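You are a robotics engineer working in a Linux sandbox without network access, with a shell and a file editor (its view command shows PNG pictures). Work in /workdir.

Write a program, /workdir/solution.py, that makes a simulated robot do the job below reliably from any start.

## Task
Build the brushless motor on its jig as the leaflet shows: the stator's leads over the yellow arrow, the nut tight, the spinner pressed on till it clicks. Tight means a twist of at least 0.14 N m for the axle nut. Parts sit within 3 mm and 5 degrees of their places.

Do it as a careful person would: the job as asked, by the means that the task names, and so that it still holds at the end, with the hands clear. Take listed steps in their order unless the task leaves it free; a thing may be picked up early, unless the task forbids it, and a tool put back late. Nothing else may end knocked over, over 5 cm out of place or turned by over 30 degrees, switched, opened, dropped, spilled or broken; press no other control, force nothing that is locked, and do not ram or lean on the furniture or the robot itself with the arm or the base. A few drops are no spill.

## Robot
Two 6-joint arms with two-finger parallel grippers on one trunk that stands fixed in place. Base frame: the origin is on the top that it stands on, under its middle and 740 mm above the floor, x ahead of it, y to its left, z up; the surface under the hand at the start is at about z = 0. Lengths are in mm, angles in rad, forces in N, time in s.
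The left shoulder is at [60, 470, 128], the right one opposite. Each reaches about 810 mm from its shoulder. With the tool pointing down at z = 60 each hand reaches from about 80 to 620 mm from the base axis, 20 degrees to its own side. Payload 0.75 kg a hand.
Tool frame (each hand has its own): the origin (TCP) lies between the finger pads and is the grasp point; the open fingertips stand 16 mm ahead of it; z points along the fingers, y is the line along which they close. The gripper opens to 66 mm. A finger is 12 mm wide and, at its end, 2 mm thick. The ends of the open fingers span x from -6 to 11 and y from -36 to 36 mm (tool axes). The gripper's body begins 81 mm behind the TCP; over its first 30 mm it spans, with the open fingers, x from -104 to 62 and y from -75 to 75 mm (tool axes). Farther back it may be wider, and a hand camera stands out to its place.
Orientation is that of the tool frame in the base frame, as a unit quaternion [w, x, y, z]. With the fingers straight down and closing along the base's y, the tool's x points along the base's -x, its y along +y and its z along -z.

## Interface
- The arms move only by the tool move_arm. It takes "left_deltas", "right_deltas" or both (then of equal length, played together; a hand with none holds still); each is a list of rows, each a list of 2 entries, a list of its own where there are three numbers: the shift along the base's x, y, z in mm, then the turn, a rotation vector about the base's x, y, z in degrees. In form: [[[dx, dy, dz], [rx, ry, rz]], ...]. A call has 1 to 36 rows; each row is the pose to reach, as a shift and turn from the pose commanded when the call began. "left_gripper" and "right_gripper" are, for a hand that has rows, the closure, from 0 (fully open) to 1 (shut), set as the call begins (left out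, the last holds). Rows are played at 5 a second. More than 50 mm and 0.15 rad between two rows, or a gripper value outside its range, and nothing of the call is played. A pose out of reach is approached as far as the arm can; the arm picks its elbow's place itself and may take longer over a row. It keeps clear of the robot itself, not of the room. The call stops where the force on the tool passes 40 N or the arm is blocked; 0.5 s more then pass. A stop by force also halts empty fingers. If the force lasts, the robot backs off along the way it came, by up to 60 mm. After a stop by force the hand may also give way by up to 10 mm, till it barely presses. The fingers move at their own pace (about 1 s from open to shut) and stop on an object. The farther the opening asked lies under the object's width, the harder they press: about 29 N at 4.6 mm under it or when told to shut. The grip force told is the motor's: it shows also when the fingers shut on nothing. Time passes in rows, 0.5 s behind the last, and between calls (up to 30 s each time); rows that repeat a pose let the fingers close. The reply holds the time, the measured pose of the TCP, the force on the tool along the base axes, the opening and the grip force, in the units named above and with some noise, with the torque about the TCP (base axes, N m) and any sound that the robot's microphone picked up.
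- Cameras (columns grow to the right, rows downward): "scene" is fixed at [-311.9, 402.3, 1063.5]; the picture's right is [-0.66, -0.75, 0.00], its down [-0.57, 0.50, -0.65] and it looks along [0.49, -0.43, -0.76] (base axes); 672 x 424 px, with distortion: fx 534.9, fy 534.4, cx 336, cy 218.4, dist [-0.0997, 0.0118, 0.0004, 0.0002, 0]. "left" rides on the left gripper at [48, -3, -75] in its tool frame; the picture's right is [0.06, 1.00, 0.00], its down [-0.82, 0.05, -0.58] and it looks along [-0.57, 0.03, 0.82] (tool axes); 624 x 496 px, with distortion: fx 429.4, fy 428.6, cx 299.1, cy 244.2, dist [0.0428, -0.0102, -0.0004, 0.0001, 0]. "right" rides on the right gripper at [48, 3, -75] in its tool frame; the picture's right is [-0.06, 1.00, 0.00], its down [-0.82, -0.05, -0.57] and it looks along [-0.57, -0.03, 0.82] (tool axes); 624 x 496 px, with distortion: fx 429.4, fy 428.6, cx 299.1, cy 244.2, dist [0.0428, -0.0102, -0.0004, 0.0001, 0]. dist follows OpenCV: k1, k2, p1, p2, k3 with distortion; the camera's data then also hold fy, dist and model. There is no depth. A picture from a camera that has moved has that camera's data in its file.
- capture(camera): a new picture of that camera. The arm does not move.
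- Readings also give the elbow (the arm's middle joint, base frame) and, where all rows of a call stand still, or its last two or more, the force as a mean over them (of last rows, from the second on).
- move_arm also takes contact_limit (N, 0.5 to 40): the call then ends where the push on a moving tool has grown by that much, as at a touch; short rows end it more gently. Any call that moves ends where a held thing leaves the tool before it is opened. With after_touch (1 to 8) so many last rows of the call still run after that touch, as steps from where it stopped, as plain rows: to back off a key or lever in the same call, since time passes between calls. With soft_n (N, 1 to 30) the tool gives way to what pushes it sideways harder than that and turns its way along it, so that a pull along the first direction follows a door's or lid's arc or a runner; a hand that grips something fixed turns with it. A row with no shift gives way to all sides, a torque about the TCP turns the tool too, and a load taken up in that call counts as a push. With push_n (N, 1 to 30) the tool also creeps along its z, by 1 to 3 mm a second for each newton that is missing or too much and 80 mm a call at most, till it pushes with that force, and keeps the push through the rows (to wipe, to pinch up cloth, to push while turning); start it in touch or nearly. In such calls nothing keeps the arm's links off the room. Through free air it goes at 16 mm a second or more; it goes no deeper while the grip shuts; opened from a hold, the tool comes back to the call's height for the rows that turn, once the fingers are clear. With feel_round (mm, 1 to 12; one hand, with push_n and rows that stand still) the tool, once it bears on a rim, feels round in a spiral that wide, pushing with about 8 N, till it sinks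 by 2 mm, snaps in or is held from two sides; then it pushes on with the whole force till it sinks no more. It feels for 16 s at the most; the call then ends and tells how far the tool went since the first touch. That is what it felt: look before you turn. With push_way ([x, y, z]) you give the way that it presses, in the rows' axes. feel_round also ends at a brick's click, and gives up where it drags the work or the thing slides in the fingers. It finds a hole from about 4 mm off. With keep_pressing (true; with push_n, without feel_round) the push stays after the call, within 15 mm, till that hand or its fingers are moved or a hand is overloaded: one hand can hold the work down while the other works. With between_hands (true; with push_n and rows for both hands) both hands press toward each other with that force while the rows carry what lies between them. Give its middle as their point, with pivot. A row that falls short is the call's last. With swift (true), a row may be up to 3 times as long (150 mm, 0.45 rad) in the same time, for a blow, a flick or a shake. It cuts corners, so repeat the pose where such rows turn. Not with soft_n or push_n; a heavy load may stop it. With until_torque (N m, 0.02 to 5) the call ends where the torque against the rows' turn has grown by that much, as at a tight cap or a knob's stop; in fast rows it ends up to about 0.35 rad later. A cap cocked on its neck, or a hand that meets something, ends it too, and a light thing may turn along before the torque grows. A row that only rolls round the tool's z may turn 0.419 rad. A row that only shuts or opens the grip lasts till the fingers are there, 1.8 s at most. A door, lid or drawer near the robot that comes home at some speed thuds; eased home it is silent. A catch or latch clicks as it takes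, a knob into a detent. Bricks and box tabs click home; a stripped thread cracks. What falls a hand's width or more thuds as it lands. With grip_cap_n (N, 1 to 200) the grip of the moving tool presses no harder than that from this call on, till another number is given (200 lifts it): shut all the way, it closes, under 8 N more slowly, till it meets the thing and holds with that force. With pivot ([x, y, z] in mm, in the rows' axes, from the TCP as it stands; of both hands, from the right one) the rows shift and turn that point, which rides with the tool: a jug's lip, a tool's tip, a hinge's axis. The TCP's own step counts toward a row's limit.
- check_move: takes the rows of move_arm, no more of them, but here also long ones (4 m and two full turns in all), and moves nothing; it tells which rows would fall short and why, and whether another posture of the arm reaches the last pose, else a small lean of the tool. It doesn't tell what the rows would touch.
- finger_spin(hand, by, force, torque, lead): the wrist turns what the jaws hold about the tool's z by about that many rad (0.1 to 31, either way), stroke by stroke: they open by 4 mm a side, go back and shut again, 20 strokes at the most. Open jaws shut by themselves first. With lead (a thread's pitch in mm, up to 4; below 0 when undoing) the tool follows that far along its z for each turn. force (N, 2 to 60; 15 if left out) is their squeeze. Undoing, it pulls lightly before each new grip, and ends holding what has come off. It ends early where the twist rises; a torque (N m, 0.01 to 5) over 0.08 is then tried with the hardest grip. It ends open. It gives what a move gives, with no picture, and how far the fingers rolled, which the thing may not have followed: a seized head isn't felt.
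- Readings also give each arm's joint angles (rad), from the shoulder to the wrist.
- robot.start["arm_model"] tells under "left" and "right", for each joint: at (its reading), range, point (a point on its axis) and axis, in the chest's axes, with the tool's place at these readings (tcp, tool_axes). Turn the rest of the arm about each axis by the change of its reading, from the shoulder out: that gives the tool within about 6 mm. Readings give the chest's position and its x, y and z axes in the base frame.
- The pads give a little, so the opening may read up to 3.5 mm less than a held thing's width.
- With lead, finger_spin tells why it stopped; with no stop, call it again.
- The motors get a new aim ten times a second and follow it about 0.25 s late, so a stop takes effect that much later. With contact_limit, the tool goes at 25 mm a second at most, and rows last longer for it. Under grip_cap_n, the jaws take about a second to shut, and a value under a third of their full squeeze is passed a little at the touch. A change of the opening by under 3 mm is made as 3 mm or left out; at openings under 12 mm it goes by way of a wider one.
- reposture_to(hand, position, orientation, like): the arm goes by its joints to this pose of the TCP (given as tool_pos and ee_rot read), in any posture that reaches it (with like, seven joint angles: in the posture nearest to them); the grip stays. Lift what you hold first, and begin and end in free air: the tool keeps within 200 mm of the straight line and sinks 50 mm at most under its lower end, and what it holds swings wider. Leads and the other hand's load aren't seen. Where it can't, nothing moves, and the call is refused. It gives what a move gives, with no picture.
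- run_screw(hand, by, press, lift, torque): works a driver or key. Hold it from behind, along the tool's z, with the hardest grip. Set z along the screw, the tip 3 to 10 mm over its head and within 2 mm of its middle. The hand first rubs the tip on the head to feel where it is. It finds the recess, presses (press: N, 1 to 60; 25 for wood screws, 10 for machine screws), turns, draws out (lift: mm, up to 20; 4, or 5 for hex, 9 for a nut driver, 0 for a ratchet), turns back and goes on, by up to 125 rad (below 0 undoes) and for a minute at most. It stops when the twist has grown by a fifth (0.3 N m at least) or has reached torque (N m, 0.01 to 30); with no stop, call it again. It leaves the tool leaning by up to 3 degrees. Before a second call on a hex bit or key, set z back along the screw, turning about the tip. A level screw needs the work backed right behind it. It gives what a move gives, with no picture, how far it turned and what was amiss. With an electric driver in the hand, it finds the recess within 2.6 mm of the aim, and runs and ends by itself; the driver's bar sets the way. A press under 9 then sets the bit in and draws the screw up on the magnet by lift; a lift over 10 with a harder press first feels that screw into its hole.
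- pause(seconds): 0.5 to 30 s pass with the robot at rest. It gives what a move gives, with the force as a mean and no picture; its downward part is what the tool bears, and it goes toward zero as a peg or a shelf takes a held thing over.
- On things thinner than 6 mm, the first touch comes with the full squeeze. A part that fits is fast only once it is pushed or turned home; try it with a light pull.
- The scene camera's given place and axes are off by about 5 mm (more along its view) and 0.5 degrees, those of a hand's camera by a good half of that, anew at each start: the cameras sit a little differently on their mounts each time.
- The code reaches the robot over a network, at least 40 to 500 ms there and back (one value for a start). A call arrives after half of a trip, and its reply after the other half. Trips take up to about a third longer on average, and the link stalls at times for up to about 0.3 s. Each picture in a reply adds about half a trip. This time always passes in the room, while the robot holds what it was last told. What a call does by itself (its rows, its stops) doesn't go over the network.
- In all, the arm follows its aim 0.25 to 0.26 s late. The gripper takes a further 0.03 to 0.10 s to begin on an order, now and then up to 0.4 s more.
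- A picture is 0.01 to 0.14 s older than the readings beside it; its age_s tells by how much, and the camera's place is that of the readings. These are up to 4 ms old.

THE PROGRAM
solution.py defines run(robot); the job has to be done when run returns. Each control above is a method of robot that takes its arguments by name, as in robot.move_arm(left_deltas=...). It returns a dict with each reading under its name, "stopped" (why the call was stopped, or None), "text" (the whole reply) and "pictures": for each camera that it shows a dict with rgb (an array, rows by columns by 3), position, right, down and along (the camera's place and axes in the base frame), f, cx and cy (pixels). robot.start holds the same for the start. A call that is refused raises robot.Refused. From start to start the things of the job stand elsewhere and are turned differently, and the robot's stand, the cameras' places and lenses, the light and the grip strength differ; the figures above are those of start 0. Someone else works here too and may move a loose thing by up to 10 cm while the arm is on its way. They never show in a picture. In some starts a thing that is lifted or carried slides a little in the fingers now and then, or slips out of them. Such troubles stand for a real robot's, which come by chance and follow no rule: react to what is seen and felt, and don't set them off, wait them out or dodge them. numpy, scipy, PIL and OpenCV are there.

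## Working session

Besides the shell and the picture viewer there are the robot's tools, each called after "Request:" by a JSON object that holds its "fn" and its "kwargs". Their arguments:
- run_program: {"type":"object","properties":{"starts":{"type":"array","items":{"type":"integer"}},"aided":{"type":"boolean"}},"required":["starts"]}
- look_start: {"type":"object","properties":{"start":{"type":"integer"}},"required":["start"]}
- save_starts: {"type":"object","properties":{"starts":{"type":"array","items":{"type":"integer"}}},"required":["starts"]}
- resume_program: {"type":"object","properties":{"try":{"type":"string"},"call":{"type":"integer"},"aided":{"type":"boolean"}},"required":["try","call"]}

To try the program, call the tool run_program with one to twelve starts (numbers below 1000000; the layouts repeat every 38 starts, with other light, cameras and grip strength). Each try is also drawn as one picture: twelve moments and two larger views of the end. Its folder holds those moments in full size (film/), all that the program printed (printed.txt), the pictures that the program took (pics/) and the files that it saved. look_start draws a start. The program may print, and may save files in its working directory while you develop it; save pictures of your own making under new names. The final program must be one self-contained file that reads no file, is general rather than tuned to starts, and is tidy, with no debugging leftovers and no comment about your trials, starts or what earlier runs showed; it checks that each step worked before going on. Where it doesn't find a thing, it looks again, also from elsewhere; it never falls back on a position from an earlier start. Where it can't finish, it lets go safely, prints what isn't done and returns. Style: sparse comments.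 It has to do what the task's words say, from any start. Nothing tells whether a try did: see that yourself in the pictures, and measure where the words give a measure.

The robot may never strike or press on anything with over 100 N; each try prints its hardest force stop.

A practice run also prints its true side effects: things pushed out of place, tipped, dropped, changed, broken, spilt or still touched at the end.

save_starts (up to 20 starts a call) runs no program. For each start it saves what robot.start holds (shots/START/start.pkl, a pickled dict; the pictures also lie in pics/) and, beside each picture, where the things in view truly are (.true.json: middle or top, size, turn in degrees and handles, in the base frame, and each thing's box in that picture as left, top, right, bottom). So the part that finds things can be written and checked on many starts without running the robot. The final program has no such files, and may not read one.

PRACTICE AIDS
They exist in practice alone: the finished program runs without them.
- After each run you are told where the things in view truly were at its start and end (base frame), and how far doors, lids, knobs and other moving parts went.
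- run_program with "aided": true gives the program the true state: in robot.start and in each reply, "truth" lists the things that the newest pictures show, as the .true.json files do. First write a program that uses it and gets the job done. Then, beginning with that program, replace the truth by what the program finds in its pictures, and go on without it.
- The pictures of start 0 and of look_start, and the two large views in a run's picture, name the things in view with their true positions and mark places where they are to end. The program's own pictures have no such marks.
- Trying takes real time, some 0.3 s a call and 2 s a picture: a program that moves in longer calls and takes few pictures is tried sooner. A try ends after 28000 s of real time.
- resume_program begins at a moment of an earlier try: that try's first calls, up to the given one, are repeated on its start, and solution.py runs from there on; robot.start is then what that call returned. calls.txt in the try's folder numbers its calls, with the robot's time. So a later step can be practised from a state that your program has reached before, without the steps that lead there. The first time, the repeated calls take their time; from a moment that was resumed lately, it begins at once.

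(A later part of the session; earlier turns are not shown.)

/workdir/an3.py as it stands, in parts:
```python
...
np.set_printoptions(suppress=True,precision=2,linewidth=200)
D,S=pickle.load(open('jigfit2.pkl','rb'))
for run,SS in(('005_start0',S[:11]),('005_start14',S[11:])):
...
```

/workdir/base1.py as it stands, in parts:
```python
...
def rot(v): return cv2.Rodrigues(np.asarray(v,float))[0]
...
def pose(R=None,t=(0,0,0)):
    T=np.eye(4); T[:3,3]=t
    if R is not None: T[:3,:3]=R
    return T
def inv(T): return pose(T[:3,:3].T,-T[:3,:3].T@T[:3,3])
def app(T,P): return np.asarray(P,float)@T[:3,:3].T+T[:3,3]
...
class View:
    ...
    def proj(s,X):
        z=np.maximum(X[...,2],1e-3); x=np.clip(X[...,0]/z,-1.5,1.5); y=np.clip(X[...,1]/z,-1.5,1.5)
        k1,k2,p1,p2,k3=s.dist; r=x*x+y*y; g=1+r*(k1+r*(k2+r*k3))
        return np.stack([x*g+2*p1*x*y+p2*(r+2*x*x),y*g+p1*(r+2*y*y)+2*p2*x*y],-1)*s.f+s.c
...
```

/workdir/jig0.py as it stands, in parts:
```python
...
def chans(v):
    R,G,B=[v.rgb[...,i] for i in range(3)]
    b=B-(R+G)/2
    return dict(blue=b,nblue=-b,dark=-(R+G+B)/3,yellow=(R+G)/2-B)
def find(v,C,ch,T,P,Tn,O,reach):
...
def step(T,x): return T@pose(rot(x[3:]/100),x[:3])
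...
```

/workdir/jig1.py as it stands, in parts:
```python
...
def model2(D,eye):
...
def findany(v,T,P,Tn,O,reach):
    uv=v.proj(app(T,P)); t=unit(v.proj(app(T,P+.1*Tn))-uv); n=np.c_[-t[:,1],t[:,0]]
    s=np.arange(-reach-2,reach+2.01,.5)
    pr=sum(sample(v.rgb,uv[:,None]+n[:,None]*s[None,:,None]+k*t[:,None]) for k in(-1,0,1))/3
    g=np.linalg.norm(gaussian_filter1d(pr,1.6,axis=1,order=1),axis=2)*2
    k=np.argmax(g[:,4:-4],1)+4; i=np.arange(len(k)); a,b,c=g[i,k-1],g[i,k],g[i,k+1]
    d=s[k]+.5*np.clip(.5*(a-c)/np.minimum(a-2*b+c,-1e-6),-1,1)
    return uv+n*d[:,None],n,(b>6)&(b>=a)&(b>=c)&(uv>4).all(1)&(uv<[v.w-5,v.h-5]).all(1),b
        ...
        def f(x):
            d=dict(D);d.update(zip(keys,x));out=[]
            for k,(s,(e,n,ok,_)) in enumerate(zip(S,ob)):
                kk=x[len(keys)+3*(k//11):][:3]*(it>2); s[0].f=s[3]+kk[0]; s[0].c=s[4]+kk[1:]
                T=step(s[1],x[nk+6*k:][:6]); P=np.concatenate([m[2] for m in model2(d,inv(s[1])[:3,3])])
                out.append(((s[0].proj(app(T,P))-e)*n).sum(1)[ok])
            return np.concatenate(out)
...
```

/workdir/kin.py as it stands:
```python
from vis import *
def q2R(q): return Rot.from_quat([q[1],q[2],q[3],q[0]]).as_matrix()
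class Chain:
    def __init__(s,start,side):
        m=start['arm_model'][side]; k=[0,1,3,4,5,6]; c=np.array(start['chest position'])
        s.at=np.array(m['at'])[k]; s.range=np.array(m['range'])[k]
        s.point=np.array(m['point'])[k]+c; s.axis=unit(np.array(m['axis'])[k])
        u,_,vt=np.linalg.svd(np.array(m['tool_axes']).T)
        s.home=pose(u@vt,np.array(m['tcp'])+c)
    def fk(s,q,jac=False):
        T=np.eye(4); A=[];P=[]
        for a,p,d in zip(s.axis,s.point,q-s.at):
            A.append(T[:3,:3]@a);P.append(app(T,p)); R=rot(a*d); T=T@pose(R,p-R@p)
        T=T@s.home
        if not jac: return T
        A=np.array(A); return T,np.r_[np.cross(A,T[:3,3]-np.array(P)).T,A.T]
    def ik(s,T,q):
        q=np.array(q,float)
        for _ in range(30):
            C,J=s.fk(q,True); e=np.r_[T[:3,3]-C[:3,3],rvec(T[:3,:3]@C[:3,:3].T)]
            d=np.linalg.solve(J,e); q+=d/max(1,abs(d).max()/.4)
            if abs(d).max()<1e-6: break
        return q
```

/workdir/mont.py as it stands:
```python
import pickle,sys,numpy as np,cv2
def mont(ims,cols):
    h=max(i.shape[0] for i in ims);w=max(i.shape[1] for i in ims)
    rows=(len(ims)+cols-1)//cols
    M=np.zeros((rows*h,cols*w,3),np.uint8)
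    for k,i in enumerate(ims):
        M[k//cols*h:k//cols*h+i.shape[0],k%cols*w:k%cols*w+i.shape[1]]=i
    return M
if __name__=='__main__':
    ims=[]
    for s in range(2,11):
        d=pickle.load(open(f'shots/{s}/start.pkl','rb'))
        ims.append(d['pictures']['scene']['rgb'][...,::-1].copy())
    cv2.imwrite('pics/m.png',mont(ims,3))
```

```bash
cd /workdir; cat > jig2.py <<'E'
from jig1 import *
D,SS=pickle.load(open('jigfit2.pkl','rb'))
for k in('H','zd','za','zs','zb','zt','z0'): D[k]+=4
D['rth']=4.
import jig1
def m2(D,eye):
    out=[]
    for m in model2(D,eye):
        if m[0] in('boss','shaft'): m[2][:,2]+=4
        if m[0]=='thread': m[2][:,2]+=D['zt']-85
        out.append(m)
    return out
S=[]
for run in('005_start0','005_start14'):
    st,log=pickle.load(open(f'runs/{run}/log.pkl','rb'))
    for l in [l for l in log if l[0]=='cap'][:11]:
        v=View(l[4]['pictures']['right']); S.append([v,SS[len(S)][0]@pose(None,[0,0,-4]),chans(v),v.f.copy(),v.c.copy()])
keys=[k for k in D if k not in('H','by','zc')]; K=np.zeros(6); nk=len(keys)
for it in range(14):
    re=4 if it<3 else 2; free=it>=8
    A=[];b=[];NM=[]
    for k,s in enumerate(S):
        v,T,C=s[:3]; eye=inv(T)[:3,3]; E=[]
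        for name,ch,P,Tn,O,use in m2(D,eye):
            e,n,ok,_=findany(v,T,P,Tn,O,re) if ch=='any' else find(v,C,ch,T,P,Tn,O,re)
            E.append((P,e,n,ok&use,np.array([name]*len(e))))
        P,e,n,ok,nm=[np.concatenate(a) for a in zip(*E)]
        res=lambda T,P:((v.proj(app(T,P))-e)*n).sum(1)[ok]
        r=res(T,P); J=np.zeros((len(r),nk+6+6*len(S)))
        for i,key in enumerate(keys):
            d=dict(D);d[key]+=.01; J[:,i]=(res(T,np.concatenate([m[2] for m in m2(d,eye)]))-r)/.01
        for i in range(6): J[:,nk+6+6*k+i]=(res(step(T,np.eye(6)[i]*.01),P)-r)/.01
        if free:
            o=nk+3*(k//11); J[:,o]=(((e-v.c)/v.f)*n).sum(1)[ok]; J[:,o+1:o+3]=n[ok]
        A.append(J);b.append(r);NM.append(nm[ok])
    A=np.vstack(A);b=np.concatenate(b);x=np.zeros(A.shape[1])
    for _ in range(6):
        w=1/(1+((b+A@x)/.4)**2); H=A.T@(A*w[:,None])+1e-3*np.eye(A.shape[1]); x=-np.linalg.solve(H,A.T@(w*b))
    for i,key in enumerate(keys): D[key]+=x[i]
    K+=x[nk:nk+6]
    for k,s in enumerate(S):
        s[1]=step(s[1],x[nk+6+6*k:][:6]); kk=K[3*(k//11):][:3]; s[0].f=s[3]+kk[0]; s[0].c=s[4]+kk[1:]
    if it in(7,13): print({k:round(float(D[k]),2) for k in keys},np.median(abs(b)),K.round(1),(np.sqrt(np.diag(np.linalg.inv(H)))[nk:nk+6]*.3).round(1))
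    if it==7: pickle.dump((dict(D),[(s[1],*ss[1:]) for s,ss in zip(S,SS)]),open('jigfit3.pkl','wb'))
E
time python3 jig2.py; sed -i 's/jigfit2.pkl/jigfit3.pkl/' an3.py; python3 an3.py | grep -E "^(all|\+jig)"
```

```text
{'rd': 23.88, 'zd': 25.36, 'za': 24.36, 'wa': 5.56, 'la': 41.86, 'rs': 36.33, 'sr': 3.37, 'zs': 26.03, 'bx': 49.97, 'ax0': -33.72, 'ax1': -40.19, 'ax2': -45.51, 'aw': 1.91, 'ah': 4.27, 'rb': 9.8, 'zb': 42.96, 'ra': 4.92, 'zt': 86.0, 'rt': 2.91, 'rth': 4.0, 'z0': 0.19} 0.19059431552888453 [0. 0. 0. 0. 0. 0.] [9.5 9.5 9.5 9.5 9.5 9.5]
{'rd': 23.9, 'zd': 25.37, 'za': 24.34, 'wa': 5.58, 'la': 41.9, 'rs': 36.39, 'sr': 3.37, 'zs': 25.98, 'bx': 50.0, 'ax0': -33.74, 'ax1': -40.42, 'ax2': -45.57, 'aw': 1.91, 'ah': 4.11, 'rb': 9.81, 'zb': 42.96, 'ra': 4.95, 'zt': 86.32, 'rt': 2.95, 'rth': 4.05, 'z0': -0.26} 0.19224767386914077 [18.2  3.   6.1 10.  -2.8  2.8] [1.7 0.6 1.  1.3 0.5 0.6]
+jig rms [0.41 0.73 0.47 0.19 0.2  0.14] dq [ -3.  -2.   7.  -0. -24.   7.] m [-3.03 -2.93 -4.79] [-6.07 -2.57 -1.06] j [ 3.59 -0.51 -1.05] sag [ 0.  0.  0. -0.  0.  0.]
all rms [0.36 0.61 0.44 0.12 0.16 0.14] dq [ -2.  -4.  15.  -0. -20.   8.] m [-3.07 -2.49 -5.43] [-5.15 -2.3  -0.86] j [ 3.65 -0.41  1.17] sag [ -0.  -0. -14. -13.  19.  -0.]
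+jig rms [0.25 0.36 0.48 0.32 0.33 0.24] dq [ -5.  -3.   1.  22. -29.  82.] m [ 2.49 -1.68 -6.11] [-10.34  -0.26  -0.39] j [ 5.66  2.01 -1.16] sag [-0.  0. -0. -0.  0.  0.]
all rms [0.23 0.35 0.44 0.31 0.34 0.23] dq [ -5. -19.  13.  22. -26.  82.] m [ 2.55 -1.71 -6.71] [-9.72 -0.69 -0.71] j [4.56 0.6  0.37] sag [  0.  12. -12.   7.  15.   0.]
real	0m13.835s
user	0m15.485s
sys	0m0.243s
```

```bash
cd /workdir; cat > an4.py <<'E'
from kin import *
from jig1 import *
np.set_printoptions(suppress=True,precision=2,linewidth=200)
D,SS=pickle.load(open('jigfit3.pkl','rb'))
def m2(D,eye):
    out=[]
    for m in model2(D,eye):
        if m[0] in('boss','shaft'): m[2][:,2]+=4
        if m[0]=='thread': m[2][:,2]+=D['zt']-85
        if m[0]!='foot': out.append(m)
    return out
for run,ss in(('005_start0',SS[:11]),('005_start14',SS[11:])):
    st,log=pickle.load(open(f'runs/{run}/log.pkl','rb')); ch=Chain(st,'right')
    V=[View(l[4]['pictures']['right']) for l in log if l[0]=='cap'][:11]
    print(V[0].f,V[0].c,V[0].dist)
    Q=[np.array(s[2])[[0,1,3,4,5,6]] for s in ss]
    M=[inv(ch.fk(q))@s[3] for q,s in zip(Q,ss)]
    mount=pose(Rot.from_matrix([m[:3,:3] for m in M]).mean().as_matrix(),np.mean([m[:3,3] for m in M],0))
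    Q=[ch.ik(s[3]@inv(mount),q) for q,s in zip(Q,ss)]; J=ss[0][1]
    L=[-ch.fk(q,True)[1][2]/400 for q in Q]
    ob=[]
    for v,s in zip(V,ss):
        T=s[0];C=chans(v);E=[]
        for name,c,P,Tn,O,use in m2(D,inv(T)[:3,3]):
            e,n,ok,_=findany(v,T,P,Tn,O,2) if c=='any' else find(v,C,c,T,P,Tn,O,2)
            ok&=use; E.append((P[ok],e[ok],n[ok]))
        ob.append([np.concatenate(a) for a in zip(*E)])
    f0,c0,d0=V[0].f.copy(),V[0].c.copy(),V[0].dist.copy()
    for name,si in(('fixed',[1e-6]*5),('f',[10,1e-6,1e-6,1e-6,1e-6]),('fck',[10,5,5,.05,2])):
        sig=np.array([.1]*6+[4]*3+[.01]*3+[5]*3+[.03]*6+si+[.0015]*66)
        def res(z):
            x=z*sig; out=[]
            for k,(v,q,l,(P,e,n)) in enumerate(zip(V,Q,L,ob)):
                C=ch.fk(q+x[:6]+x[15:21]*l+x[26+6*k:][:6])@mount@pose(rot(x[9:12]),x[6:9])
                T=inv(C)@pose(None,np.r_[J,0]+x[12:15]); v.f=f0+x[21]+[0,x[25]];v.c=c0+x[22:24];v.dist=d0+[x[24],0,0,0,0]
                out.append(((v.proj(app(T,P))-e)*n).sum(1))
            return np.concatenate(out)
        z=np.zeros(len(sig))
        for it in range(8):
            r=res(z); A=np.array([(res(z+d*1e-4)-r)*1e4 for d in np.eye(len(z))]).T; dz=0*z
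            for _ in range(1 if it<2 else 5):
                w=1/(1+((r+A@dz)/(.4 if it>1 else 50))**2)/.5**2; H=A.T@(A*w[:,None])+np.eye(len(z)); dz=-np.linalg.solve(H,A.T@(w*r)+z)
            z+=dz
        x=z*sig; r=res(z)
        print(name,np.median(abs(r)).round(3),'dq',(x[:6]*1000).round(),'m',x[6:9],x[9:12]*1000,'j',x[12:15],'sag',(x[15:21]*1000).round(),'K',x[21:26],'play',x[26:].reshape(-1,6).std(0)*1000)
    print('sd',(np.sqrt(np.diag(np.linalg.inv(H)))*sig)[[6,7,8,21,22,23,24,25]])
E
time python3 an4.py
```

```text
[429.4 428.6] [299.1 244.2] [ 0.04 -0.01 -0.    0.    0.  ]
fixed 0.184 dq [ -2.  -3.   6.  -1. -17.   8.] m [-3.05 -2.34 -6.07] [-6.39 -2.3  -0.4 ] j [ 3.57 -0.2   2.51] sag [  0.   0.  -6. -12.   1.  -0.] K [ 0.  0. -0. -0. -0.] play [0.34 0.57 0.67 0.49 0.34 0.48]
f 0.181 dq [ -1.  -1.   3.  -1. -18.   8.] m [-3.07 -2.59 -7.45] [-7.32 -2.21 -0.32] j [3.72 0.18 1.95] sag [  0.  -0.  -4. -10.   1.  -0.] K [ 3.12  0.    0.   -0.    0.  ] play [0.37 0.66 0.69 0.52 0.36 0.47]
fck 0.184 dq [  1.  -1.   4.  -1. -17.   8.] m [-2.48 -2.41 -7.19] [-7.66  0.96  1.68] j [2.97 0.53 2.43] sag [  0.  -1.  -5. -12.   0.  -0.] K [ 2.27  2.66  0.24 -0.   -0.26] play [0.38 0.64 0.65 0.46 0.34 0.39]
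sd [0.61 0.59 1.27 1.94 0.89 0.98 0.01 0.26]
[429.4 428.6] [299.1 244.2] [ 0.04 -0.01 -0.    0.    0.  ]
fixed 0.189 dq [ -6.  -9.   6.  26. -29.  81.] m [ 3.05 -1.16 -8.57] [-11.81  -2.11  -1.59] j [4.01 2.24 1.06] sag [ 0.  8. -6. -3. -4.  0.] K [-0. -0. -0.  0. -0.] play [0.45 0.59 0.75 0.43 0.47 0.43]
f 0.183 dq [ -6. -13.   7.  25. -28.  81.] m [ 3.13 -0.91 -5.88] [-8.93 -2.31 -1.76] j [4.21 1.76 0.84] sag [ 0.  9. -6.  1.  1.  0.] K [-4.46 -0.    0.   -0.   -0.  ] play [0.31 0.54 0.63 0.28 0.38 0.33]
fck 0.185 dq [ -6. -13.   8.  25. -27.  82.] m [ 3.25 -0.68 -4.83] [-7.59 -2.44 -1.89] j [4.19 1.78 1.02] sag [ 0.  8. -7.  0.  3.  0.] K [-6.    0.17 -0.01 -0.   -0.87] play [0.31 0.58 0.59 0.26 0.35 0.29]
sd [0.57 0.46 1.29 1.6  0.73 0.67 0.   0.24]
real	0m8.812s
user	0m13.889s
sys	0m0.147s
```

```bash
cd /workdir
python3 - <<'E'
import pickle,numpy as np
st,log=pickle.load(open('runs/005_start14/log.pkl','rb'))
for i,l in enumerate(log[:12]):
    if l[0]=='move':
        o=l[4]; print(i,np.round(np.array(o[l[1]+'_tool_pos'])-l[2],1),o['stopped'],{k:v for k,v in o.items() if not k.startswith(('left_','right_','chest','text','time','pictures','stopped'))})
E
cat > an5.py <<'E'
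from kin import *
import pickle
from mont import mont
ims=[]
for s,side in((6,'left'),(6,'right'),(1,'right'),(7,'right'),(30,'right'),(9,'left')):
    d=pickle.load(open(f'shots/{s}/start.pkl','rb')); v=View(d['pictures']['scene'])
    T=inv(v.read)@pose(q2R(d[side+'_ee_rot']),d[side+'_tool_pos'])
    im=cv2.resize(np.clip(v.rgb[...,::-1]*1.6,0,255).astype(np.uint8),None,fx=3,fy=3,interpolation=cv2.INTER_CUBIC)
    P=lambda p:tuple(((v.proj(app(T,p))+.5)*3).astype(int).tolist())
    for z in(-81,-111):
        c=[(-104,-75,z),(62,-75,z),(62,75,z),(-104,75,z)]
        for i in range(4): cv2.line(im,P(c[i]),P(c[i-1]),(0,255,255),1)
    cv2.line(im,P((0,0,16)),P((0,0,-200)),(0,0,255),1); cv2.line(im,P((0,0,-81)),P((62,0,-81)),(0,255,0),1)
    c=P((0,0,-80)); im=cv2.copyMakeBorder(im,400,400,400,400,0); ims.append(im[c[1]+130:c[1]+670,c[0]+130:c[0]+670])
cv2.imwrite('pics/m.png',mont(ims,3))
E
python3 an5.py
```

```text
0 [ 4.7 -0.7 -0.2] None {"left joints allow a turn about the tool's z of": [3.316, -2.618]}
1 [-2.8 -2.5 -2.7] None {"right joints allow a turn about the tool's z of": [1.92, -4.014]}
2 [-0.2 -1.4 -1.5] None {"right joints allow a turn about the tool's z of": [1.745, -4.189]}
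3 [-0.2 -1.2  3.3] None {"right joints allow a turn about the tool's z of": [1.745, -4.189]}
5 [-1.7 -3.2 -0.4] None {"right joints allow a turn about the tool's z of": [2.094, -3.84]}
6 [ 0.8 -0.7  3.6] None {"right joints allow a turn about the tool's z of": [2.269, -3.84]}
8 [40.2 -0.1 -6.2] None {'right hand out of reach, approached as far as the arm can': "row 6 (row 6: the arm would meet the robot's body; short by 15.0 mm and 0.122 rad)", "right joints allow a turn about the tool's z of": [1.571, -4.363]}
9 [40.4 -0.2 -2. ] None {"right joints allow a turn about the tool's z of": [1.571, -4.363]}
11 [37.9 -1.8 -6.7] None {"right joints allow a turn about the tool's z of": [2.967, -2.967]}
```

View /workdir/pics/m.png

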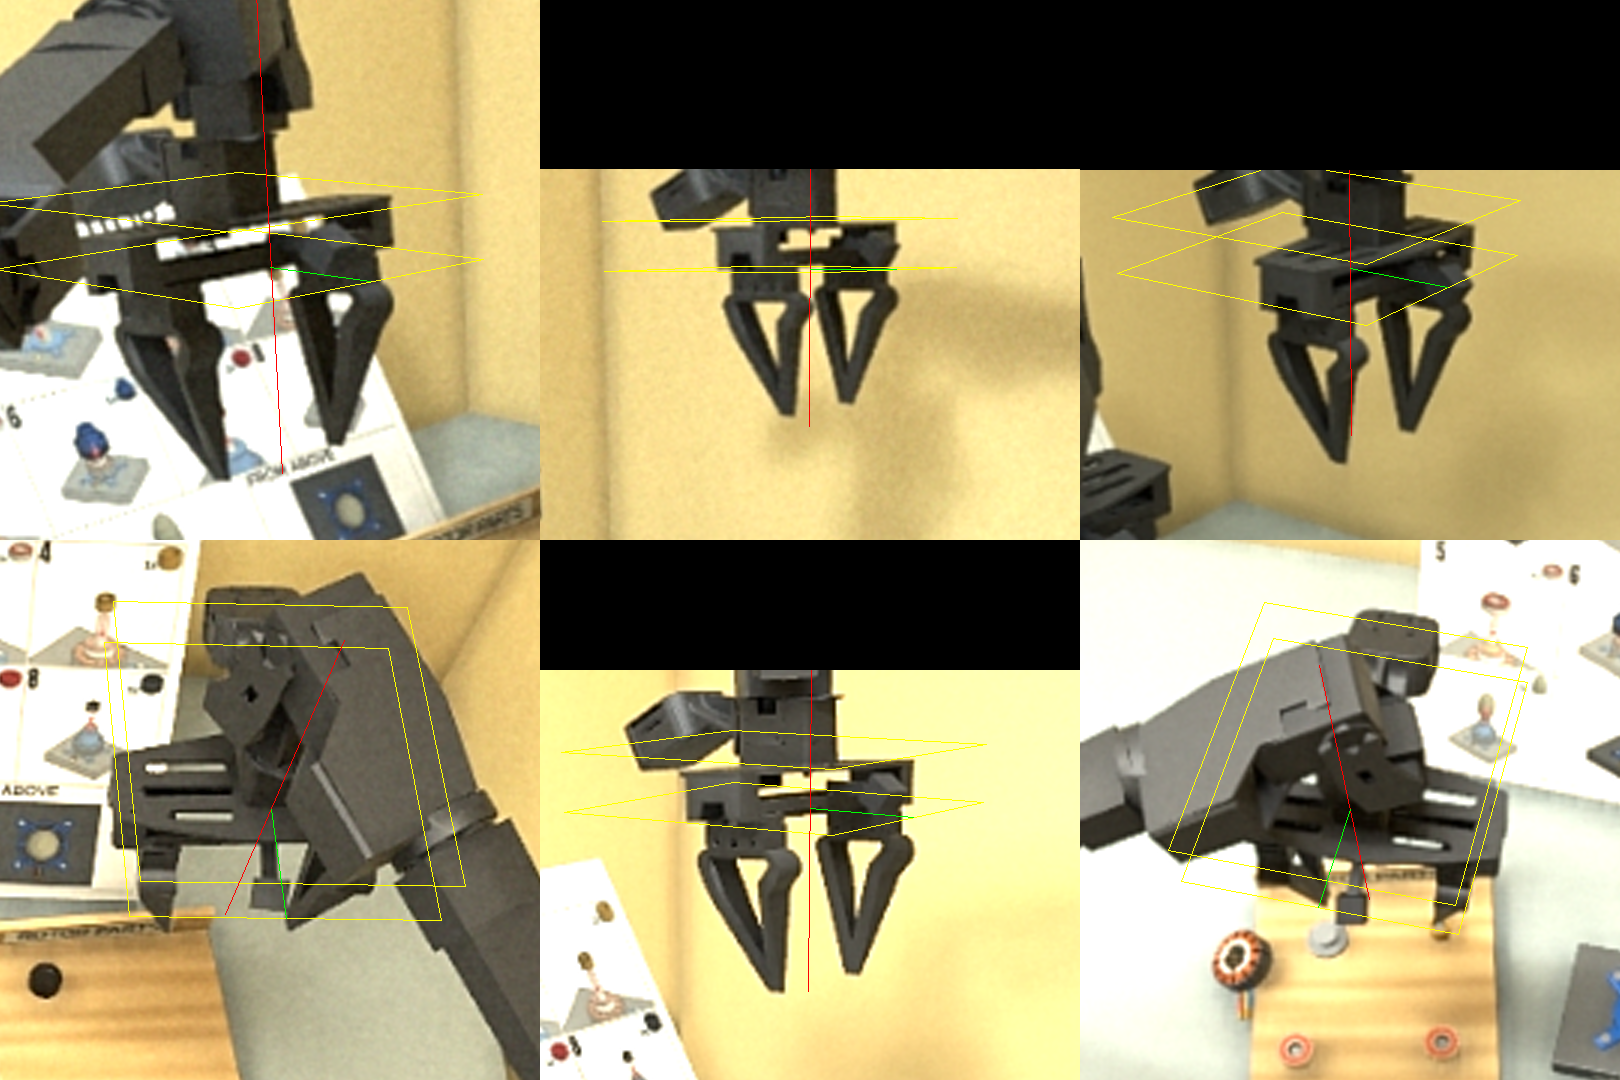

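```bash
cd /workdir; mkdir -p src
cat > src/10_geometry.py <<'E'
"""Builds the brushless motor on its jig. Lengths are in mm, angles in rad."""
import cv2
import numpy as np
from scipy.ndimage import gaussian_filter1d
from scipy.optimize import least_squares
from scipy.spatial.transform import Rotation

X, Y, Z = np.eye(3)
DOWN = np.diag([-1.0, 1.0, -1.0])


class Trouble(Exception):
    """A step did not work out."""


# ---------------------------------------------------------------- geometry

def rot(vector):
    return cv2.Rodrigues(np.asarray(vector, float))[0]


def rotvec(R):
    return Rotation.from_matrix(R).as_rotvec()


def pose(R=None, t=(0, 0, 0)):
    T = np.eye(4)
    T[:3, 3] = t
    if R is not None:
        T[:3, :3] = R
    return T


def shift(t):
    return pose(None, t)


def inv(T):
    return pose(T[:3, :3].T, -T[:3, :3].T @ T[:3, 3])


def apply(T, points):
    return np.asarray(points, float) @ T[:3, :3].T + T[:3, 3]


def nudged(T, step):
    return T @ pose(rot(step[3:]), step[:3])


def offset(A, B):
    """The step that takes pose A to pose B, in A's axes."""
    D = inv(A) @ B
    return np.r_[D[:3, 3], rotvec(D[:3, :3])]


def norm(v):
    return np.linalg.norm(v, axis=-1)


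def unit(v):
    return v / np.maximum(norm(v), 1e-9)[..., None]


def heading(angle):
    angle = np.asarray(angle, float)
    return np.stack([np.cos(angle), np.sin(angle), 0 * angle], -1)


def azimuth(v):
    return np.arctan2(v[1], v[0])


def wrap(angle):
    return (angle + np.pi) % (2 * np.pi) - np.pi


def swing(a, b):
    """The smallest rotation that takes direction a to direction b."""
    axis = np.cross(a, b)
    return rot(unit(axis) * np.arctan2(norm(axis), np.dot(a, b)))


def tilt(T):
    return np.arccos(np.clip(T[2, 2], -1, 1))


def orthonormal(M):
    u, _, vt = np.linalg.svd(M)
    return u @ vt


def facing(yaw, lean=0.0):
    """Tool axes: the camera looks toward yaw; the fingers lean that way from straight down."""
    return rot(Z * yaw) @ rot(-Y * lean) @ DOWN

E
cat > src/20_picture.py <<'E'

# ---------------------------------------------------------------- pictures and edge fitting

BLUE = np.array([-0.5, -0.5, 1.0])
DARK = np.array([-0.4, -0.4, -0.4])
RED = np.array([1.0, -1.5, 0.5])
BRASS = np.array([0.3, 0.5, -1.3])
ANY = np.zeros(3)


class Picture:
    def __init__(self, data):
        self.rgb = np.asarray(data["rgb"], np.float32)
        self.size = np.array(self.rgb.shape[1::-1])
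        self.focal = np.array([data["f"], data.get("fy", data["f"])])
        self.centre = np.array([data["cx"], data["cy"]])
        self.dist = np.array(data.get("dist", np.zeros(5)), float)
        axes = np.column_stack([data["right"], data["down"], data["along"]])
        self.told = pose(orthonormal(axes), data["position"])
        self.pose = self.told
        self.free = np.ones(self.rgb.shape[:2], np.float32)

    @property
    def eye(self):
        return self.pose[:3, 3]

    def lens(self, P):
        depth = np.maximum(P[..., 2], 1e-3)
        x, y = np.clip(P[..., 0] / depth, -1.5, 1.5), np.clip(P[..., 1] / depth, -1.5, 1.5)
        k1, k2, p1, p2, k3 = self.dist
        r = x * x + y * y
        gain = 1 + r * (k1 + r * (k2 + r * k3))
        return self.centre + self.focal * np.stack(
            [x * gain + 2 * p1 * x * y + p2 * (r + 2 * x * x),
             y * gain + p1 * (r + 2 * y * y) + 2 * p2 * x * y], -1)

    def project(self, points, T=np.eye(4)):
        return self.lens(apply(inv(self.pose) @ T, points))

    def at_height(self, pixels, z):
        K = np.array([[self.focal[0], 0, self.centre[0]], [0, self.focal[1], self.centre[1]], [0, 0, 1]])
        flat = cv2.undistortPoints(np.asarray(pixels, float).reshape(-1, 1, 2), K, self.dist)[:, 0]
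        rays = np.c_[flat, np.ones(len(flat))] @ self.pose[:3, :3].T
        return self.eye + rays * ((z - self.eye[2]) / np.minimum(rays[:, 2], -1e-3))[:, None]

    def shows(self, pixels):
        return sample(self.free, pixels) > 0.99

    def hide(self, pixels, margin=3):
        hull = cv2.convexHull(np.round(pixels).astype(np.int32).reshape(-1, 2))
        cv2.fillConvexPoly(self.free, hull, 0)
        cv2.polylines(self.free, [hull], True, 0, 2 * margin)


def sample(image, pixels):
    flat = np.asarray(pixels, np.float32).reshape(-1, 2)
    rows = np.zeros((-(-max(len(flat), 1) // 1024) * 1024, 2), np.float32)
    rows[:len(flat)] = flat
    values = cv2.remap(image, rows.reshape(-1, 1024, 2), None, cv2.INTER_LINEAR)
    return values.reshape(len(rows), -1)[:len(flat)].reshape(np.shape(pixels)[:-1] + image.shape[2:])


# A rim is an array of edge points, each with its place, its tangent, the way out of the
# thing, and the colour weights that are higher inside than outside.

def rim(points, along, out, colour):
    return np.stack(np.broadcast_arrays(points, along, out, colour), 1).astype(float)


def line(a, b, count, out, colour):
    a, b = np.asarray(a, float), np.asarray(b, float)
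    return rim(a + (b - a) * (np.arange(count)[:, None] + 0.5) / count, unit(b - a), out, colour)


def arc(radius, z, count, colour, start=0.0, end=2 * np.pi, centre=(0, 0, 0)):
    out = heading(start + (end - start) * (np.arange(count) + 0.5) / count)
    return rim(out * radius + Z * z + centre, np.cross(Z, out), out, colour)


def turned_away(edges, eye, limit=0.0):
    return edges[(unit(eye - edges[:, 0]) * edges[:, 2]).sum(1) < limit]


def turned_toward(edges, eye, limit=0.0):
    return edges[(unit(eye - edges[:, 0]) * edges[:, 2]).sum(1) > limit]


def flanks(radius, low, high, count, colour, eye):
    """The two straight sides of an upright cylinder's outline."""
    if norm(eye[:2]) < radius + 0.25 * abs(eye[2] - high):
        return np.zeros((0, 4, 3))
    outs = heading(azimuth(eye) + np.array([-1, 1]) * np.arccos(radius / norm(eye[:2])))
    return np.concatenate([line(o * radius + Z * low, o * radius + Z * high, count, o, colour) for o in outs])


def behind(points, eye, radius, low, high):
    """Which points an upright cylinder round the origin hides."""
    rays = eye - points
    steps = (np.linspace(low, high, 12)[:, None] - points[:, 2]) / np.maximum(rays[:, 2], 1e-3)
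    passed = points[:, :2] + steps[..., None] * rays[:, :2]
    return ((norm(passed) < radius) & (steps > 1e-3)).any(0)


def find_edges(picture, T, edges, reach):
    """Looks across each edge point for the picture's edge, up to reach pixels away."""
    points, along, out, colour = edges.transpose(1, 0, 2)
    at = picture.project(points, T)
    tangent = unit(picture.project(points + 0.1 * along, T) - at)
    normal = tangent[:, ::-1] * [-1, 1]
    normal *= np.where(((picture.project(points + 0.1 * out, T) - at) * normal).sum(1) < 0, -1, 1)[:, None]
    steps = np.arange(-reach - 2, reach + 2.1, 0.5)
    across = at[:, None] + normal[:, None] * steps[:, None]
    profile = sum(sample(picture.rgb, across + k * tangent[:, None]) for k in (-1, 0, 1)) / 3
    slope = -2 * gaussian_filter1d(profile, 1.6, axis=1, order=1)
    strength = np.where(colour.any(1)[:, None], (slope * colour[:, None]).sum(2), 0.6 * norm(slope))
    seen = picture.shows(across)
    strength = np.where(seen, strength, 0)
    best = np.argmax((strength * (1 - 0.4 * (steps / (reach + 2)) ** 2))[:, 4:-4], 1) + 4
    before, peak, after = (strength[np.arange(len(at)), best + k] for k in (-1, 0, 1))
    fine = np.clip(0.5 * (before - after) / np.minimum(before - 2 * peak + after, -1e-6), -1, 1)
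    found = at + normal * (steps[best] + 0.5 * fine)[:, None]
    sharp = (peak > 2.5) & (peak > 0.97 * np.maximum(before, after)) & (np.minimum(before, after) > 0)
    visible = seen[:, len(steps) // 2 - 4:len(steps) // 2 + 5].all(1)
    return found, normal, sharp & visible, visible


class Fit:
    """The pose near a guess at which a shape's edges lie on those in the pictures."""

    def __init__(self, pictures, shape, guess, slack, reaches=(8, 5, 3, 2, 2), start=None):
        prior = np.diag(1 / np.asarray(slack, float) ** 2)
        T = guess if start is None else start
        for reach in reaches:
            rows, misses, self.visible = [np.zeros((0, 6))], [np.zeros(0)], 0
            for picture in pictures:
                edges = shape(apply(inv(T), picture.eye))
                found, normal, good, visible = find_edges(picture, T, edges, reach)
                points, normal = edges[good, 0], normal[good]
                at = picture.project(points, T)
                moves = np.stack([((picture.project(points + 0.01 * d, T) - at) * normal).sum(1) * 100
                                  for d in (X, Y, Z)], 1)
                rows.append(np.c_[moves, np.cross(points, moves)])
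                misses.append(((at - found[good]) * normal).sum(1))
                self.visible += visible.sum()
            A, miss = np.concatenate(rows), np.concatenate(misses)
            drift, step = offset(guess, T), np.zeros(6)
            for scale in np.geomspace(reach, max(0.45, reach / 5), 6):
                weight = 1 / (1 + ((miss + A @ step) / scale) ** 2) / 0.7 ** 2
                self.info = A.T @ (A * weight[:, None])
                step = -np.linalg.solve(self.info + prior, A.T @ (weight * miss) + prior @ drift)
            T = nudged(T, step)
        self.pose = T
        self.hits = int((abs(miss + A @ step) < 1.0).sum())
        self.quality = self.hits / max(self.visible, 1)

E
cat > src/30_jig.py <<'E'

# ---------------------------------------------------------------- the jig
# Its frame stands on the table under the axle; the yellow arrow points along -x.

JIG_TOP, MOUNT_TOP, BOSS_TOP, AXLE_TOP = 20.0, 25.4, 43.0, 86.0


def jig_plate():
    edges = []
    for angle in np.arange(4) * np.pi / 2:
        edges.append(arc(23.9, MOUNT_TOP, 12, BLUE, angle - 0.5, angle + 0.5))
        u, v = heading(angle + np.pi / 4), heading(angle + 3 * np.pi / 4)
        for side in (v, -v):
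            edge = side * 5.56 + Z * 24.4
            edges.append(line(u * 27 + edge, u * 39 + edge, 6, side, BLUE))
        edges.append(line(u * 41.86 - 3 * v + Z * 24.4, u * 41.86 + 3 * v + Z * 24.4, 4, u, BLUE))
        edges.append(arc(3.37, 26.0, 10, -BLUE, centre=u * 36.33))
    for s in (-1, 1):
        edges.append(line((50 * s, -54, JIG_TOP), (50 * s, 54, JIG_TOP), 20, X * s, DARK))
        edges.append(line((-44, 60 * s, JIG_TOP), (44, 60 * s, JIG_TOP), 20, Y * s, DARK))
    return np.concatenate(edges)


def jig_arrow():
    edges = [line((-33.7, -1, JIG_TOP), (-33.7, 1, JIG_TOP), 2, X, -BLUE)]
    for s in (-1, 1):
        edges.append(line((-34.7, 1.9 * s, JIG_TOP), (-39, 1.9 * s, JIG_TOP), 3, Y * s, -BLUE))
        edges.append(line((-41.25, 3.42 * s, JIG_TOP), (-44.45, 0.85 * s, JIG_TOP), 3, Y * s - X, -BLUE))
    return np.concatenate(edges)


JIG_PLATE, JIG_ARROW = jig_plate(), jig_arrow()


def jig_shape(stack=()):
    """The jig's edges that show past the cylinders (radius, low, high) stacked on it."""
    def shape(eye):
        edges = turned_away(JIG_PLATE, eye, 0.15)
        if not stack:
            edges = np.concatenate([edges, JIG_ARROW])
        for radius, low, high in [(9.8, MOUNT_TOP, BOSS_TOP), (5, BOSS_TOP, AXLE_TOP), *stack]:
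            edges = edges[~behind(edges[:, 0], eye, radius + 1, low, high)]
        extra = [] if stack else [flanks(9.8, 28, 38, 5, -BLUE, eye)]
        bare = max([50] + [high + 8 for _, _, high in stack])
        if bare < 72:
            extra.append(flanks(4.93, bare, 76, int(76 - bare) // 3, ANY, eye))
        return np.concatenate([edges, *extra])
    return shape


def spot_jig(picture, near, span, yaws):
    """Finds the blue cross round a place; gives the jig's rough pose and how well it matched."""
    blue = picture.rgb @ BLUE / (picture.rgb.mean(2) + 20)
    grid = np.arange(-span - 60, span + 61, 1.5)
    ground = np.stack(np.broadcast_arrays(near[0] + grid[:, None], near[1] + grid, MOUNT_TOP), -1)
    plan = sample((blue > 0.22).astype(np.float32), picture.project(ground))
    a, b = np.meshgrid(*[np.arange(-54, 55, 1.5)] * 2, indexing="ij")
    best = (0.0, np.eye(4))
    for scale in (0.92, 1.0, 1.08):
        for yaw in yaws:
            c, s = np.cos(yaw + np.pi / 4) / scale, np.sin(yaw + np.pi / 4) / scale
            u, v = abs(a * c + b * s), abs(b * c - a * s)
            r = np.hypot(u, v)
            cross = ((r < 24) | (np.maximum(u, v) < 42) & (np.minimum(u, v) < 5.5)) & (r > 10)
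            match = cv2.matchTemplate(plan, cross.astype(np.float32), cv2.TM_CCOEFF_NORMED)
            i, j = np.unravel_index(match.argmax(), match.shape)
            if match[i, j] > best[0]:
                middle = picture.eye + (ground[i + 36, j + 36] - picture.eye) / scale
                best = (match[i, j], pose(rot(Z * yaw), middle - Z * MOUNT_TOP))
    return best[1], best[0]

E
cat > src/50_hand.py <<'E'

# ---------------------------------------------------------------- an arm

JOINTS = [0, 1, 3, 4, 5, 6]
DEAD_BAND = np.array([3.5, 11, 10, 3.5, 4.5, 6]) / 1000
# Joint offsets, sag, the camera's seat (shift, turn) and the shoulder's seat (shift, tilt).
FLAWS = np.array([0.05] * 6 + [0.02] * 6 + [4, 4, 6] + [0.008] * 3 + [15, 15, 3, 0.003, 0.003])


class Chain:
    def __init__(self, start, side):
        model, chest = start["arm_model"][side], np.array(start["chest position"])
        self.rest = np.array(model["at"])[JOINTS]
        self.low, self.high = np.array(model["range"])[JOINTS].T
        self.points = np.array(model["point"])[JOINTS] + chest
        self.axes = unit(np.array(model["axis"])[JOINTS])
        self.tip = pose(orthonormal(np.array(model["tool_axes"]).T), model["tcp"] + chest)
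        self.shoulder = self.points[1]

    def solve(self, q):
        """The tool's pose and Jacobian."""
        R, t, axes, points = np.eye(3), np.zeros(3), [], []
        for axis, point, turn in zip(self.axes, self.points, q - self.rest):
            axes.append(R @ axis)
            points.append(R @ point + t)
            R = R @ rot(axis * turn)
            t = points[-1] - R @ point
        T = pose(R, t) @ self.tip
        return T, np.r_[np.cross(axes, T[:3, 3] - points).T, np.array(axes).T]

    def forward(self, q):
        return self.solve(q)[0]

    def refine(self, T, q):
        for _ in range(8):
            now, J = self.solve(q)
            miss = np.r_[T[:3, 3] - now[:3, 3], rotvec(T[:3, :3] @ now[:3, :3].T)]
            step = np.linalg.lstsq(J, miss, rcond=1e-6)[0]
            q = q + step / max(1, abs(step).max() / 0.3)
            if abs(step).max() < 1e-4:
                break
        return q

    def inverse(self, T):
        """Joints for a pose, with the elbow up and the wrist bent down; None if out of reach."""
        elbow, wrist = self.points[2], self.points[4]
        upper, fore = norm(elbow - self.shoulder), norm(wrist - elbow)
        goal = apply(T @ inv(self.tip), wrist) - self.shoulder
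        if not 130 < norm(goal) < upper + fore - 7:
            return None

        def angles(v):
            d = norm(v)
            lift = np.arcsin(v[2] / d) + np.arccos((upper ** 2 + d * d - fore ** 2) / (2 * upper * d))
            bend = np.arccos((upper ** 2 + fore ** 2 - d * d) / (2 * upper * fore))
            return np.array([azimuth(v) * self.axes[0, 2], -lift, -bend])

        q = self.rest.copy()
        q[:3] += angles(goal) - angles(wrist - self.shoulder)
        q[0] = wrap(q[0])
        q[3:] = 0
        R = self.forward(q)[:3, :3].T @ T[:3, :3]
        q[3:] = np.arctan2(R[1, 2], R[0, 2]), np.arccos(np.clip(R[2, 2], -1, 1)), np.arctan2(R[2, 1], -R[2, 0])
        q[3:] *= self.signs
        if (q < self.low + 0.05).any() or (q > self.high - 0.05).any():
            return None
        return q
E
cat > t1.py <<'E'
exec(open('src/10_geometry.py').read()+open('src/50_hand.py').read())
import pickle
np.set_printoptions(suppress=True,precision=3)
st=pickle.load(open('shots/0/start.pkl','rb'))
for side in('left','right'):
    c=Chain(st,side); q=c.rest.copy(); q[3:]=0
    T,J=c.solve(q); print(side,(T[:3,:3].T@J[3:]).T, c.points)
E
python3 t1.py
```

```text
left [[ 0.932  0.001 -0.362]
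 [-0.001  1.     0.   ]
 [-0.001  1.     0.   ]
 [-0.001  0.    -1.   ]
 [-0.001  1.     0.   ]
 [-0.001  0.    -1.   ]] [[ 60.1 469.9  80. ]
 [ 60.1 469.9 128. ]
 [168.2 246.1 306.3]
 [249.3  78.1 378.5]
 [289.8  -5.8 414.7]
 [288.9  -4.1 309.9]]
right [[-0.983  0.001  0.183]
 [ 0.001  1.     0.   ]
 [ 0.001  1.     0.   ]
 [ 0.001 -0.     1.   ]
 [ 0.001  1.     0.   ]
 [ 0.001 -0.     1.   ]] [[  60.1 -470.1   80. ]
 [  60.1 -470.1  128. ]
 [  87.4 -466.5  432.6]
 [ 282.4 -441.   469.1]
 [ 379.9 -428.2  487.3]
 [ 378.5 -428.7  382.6]]
```

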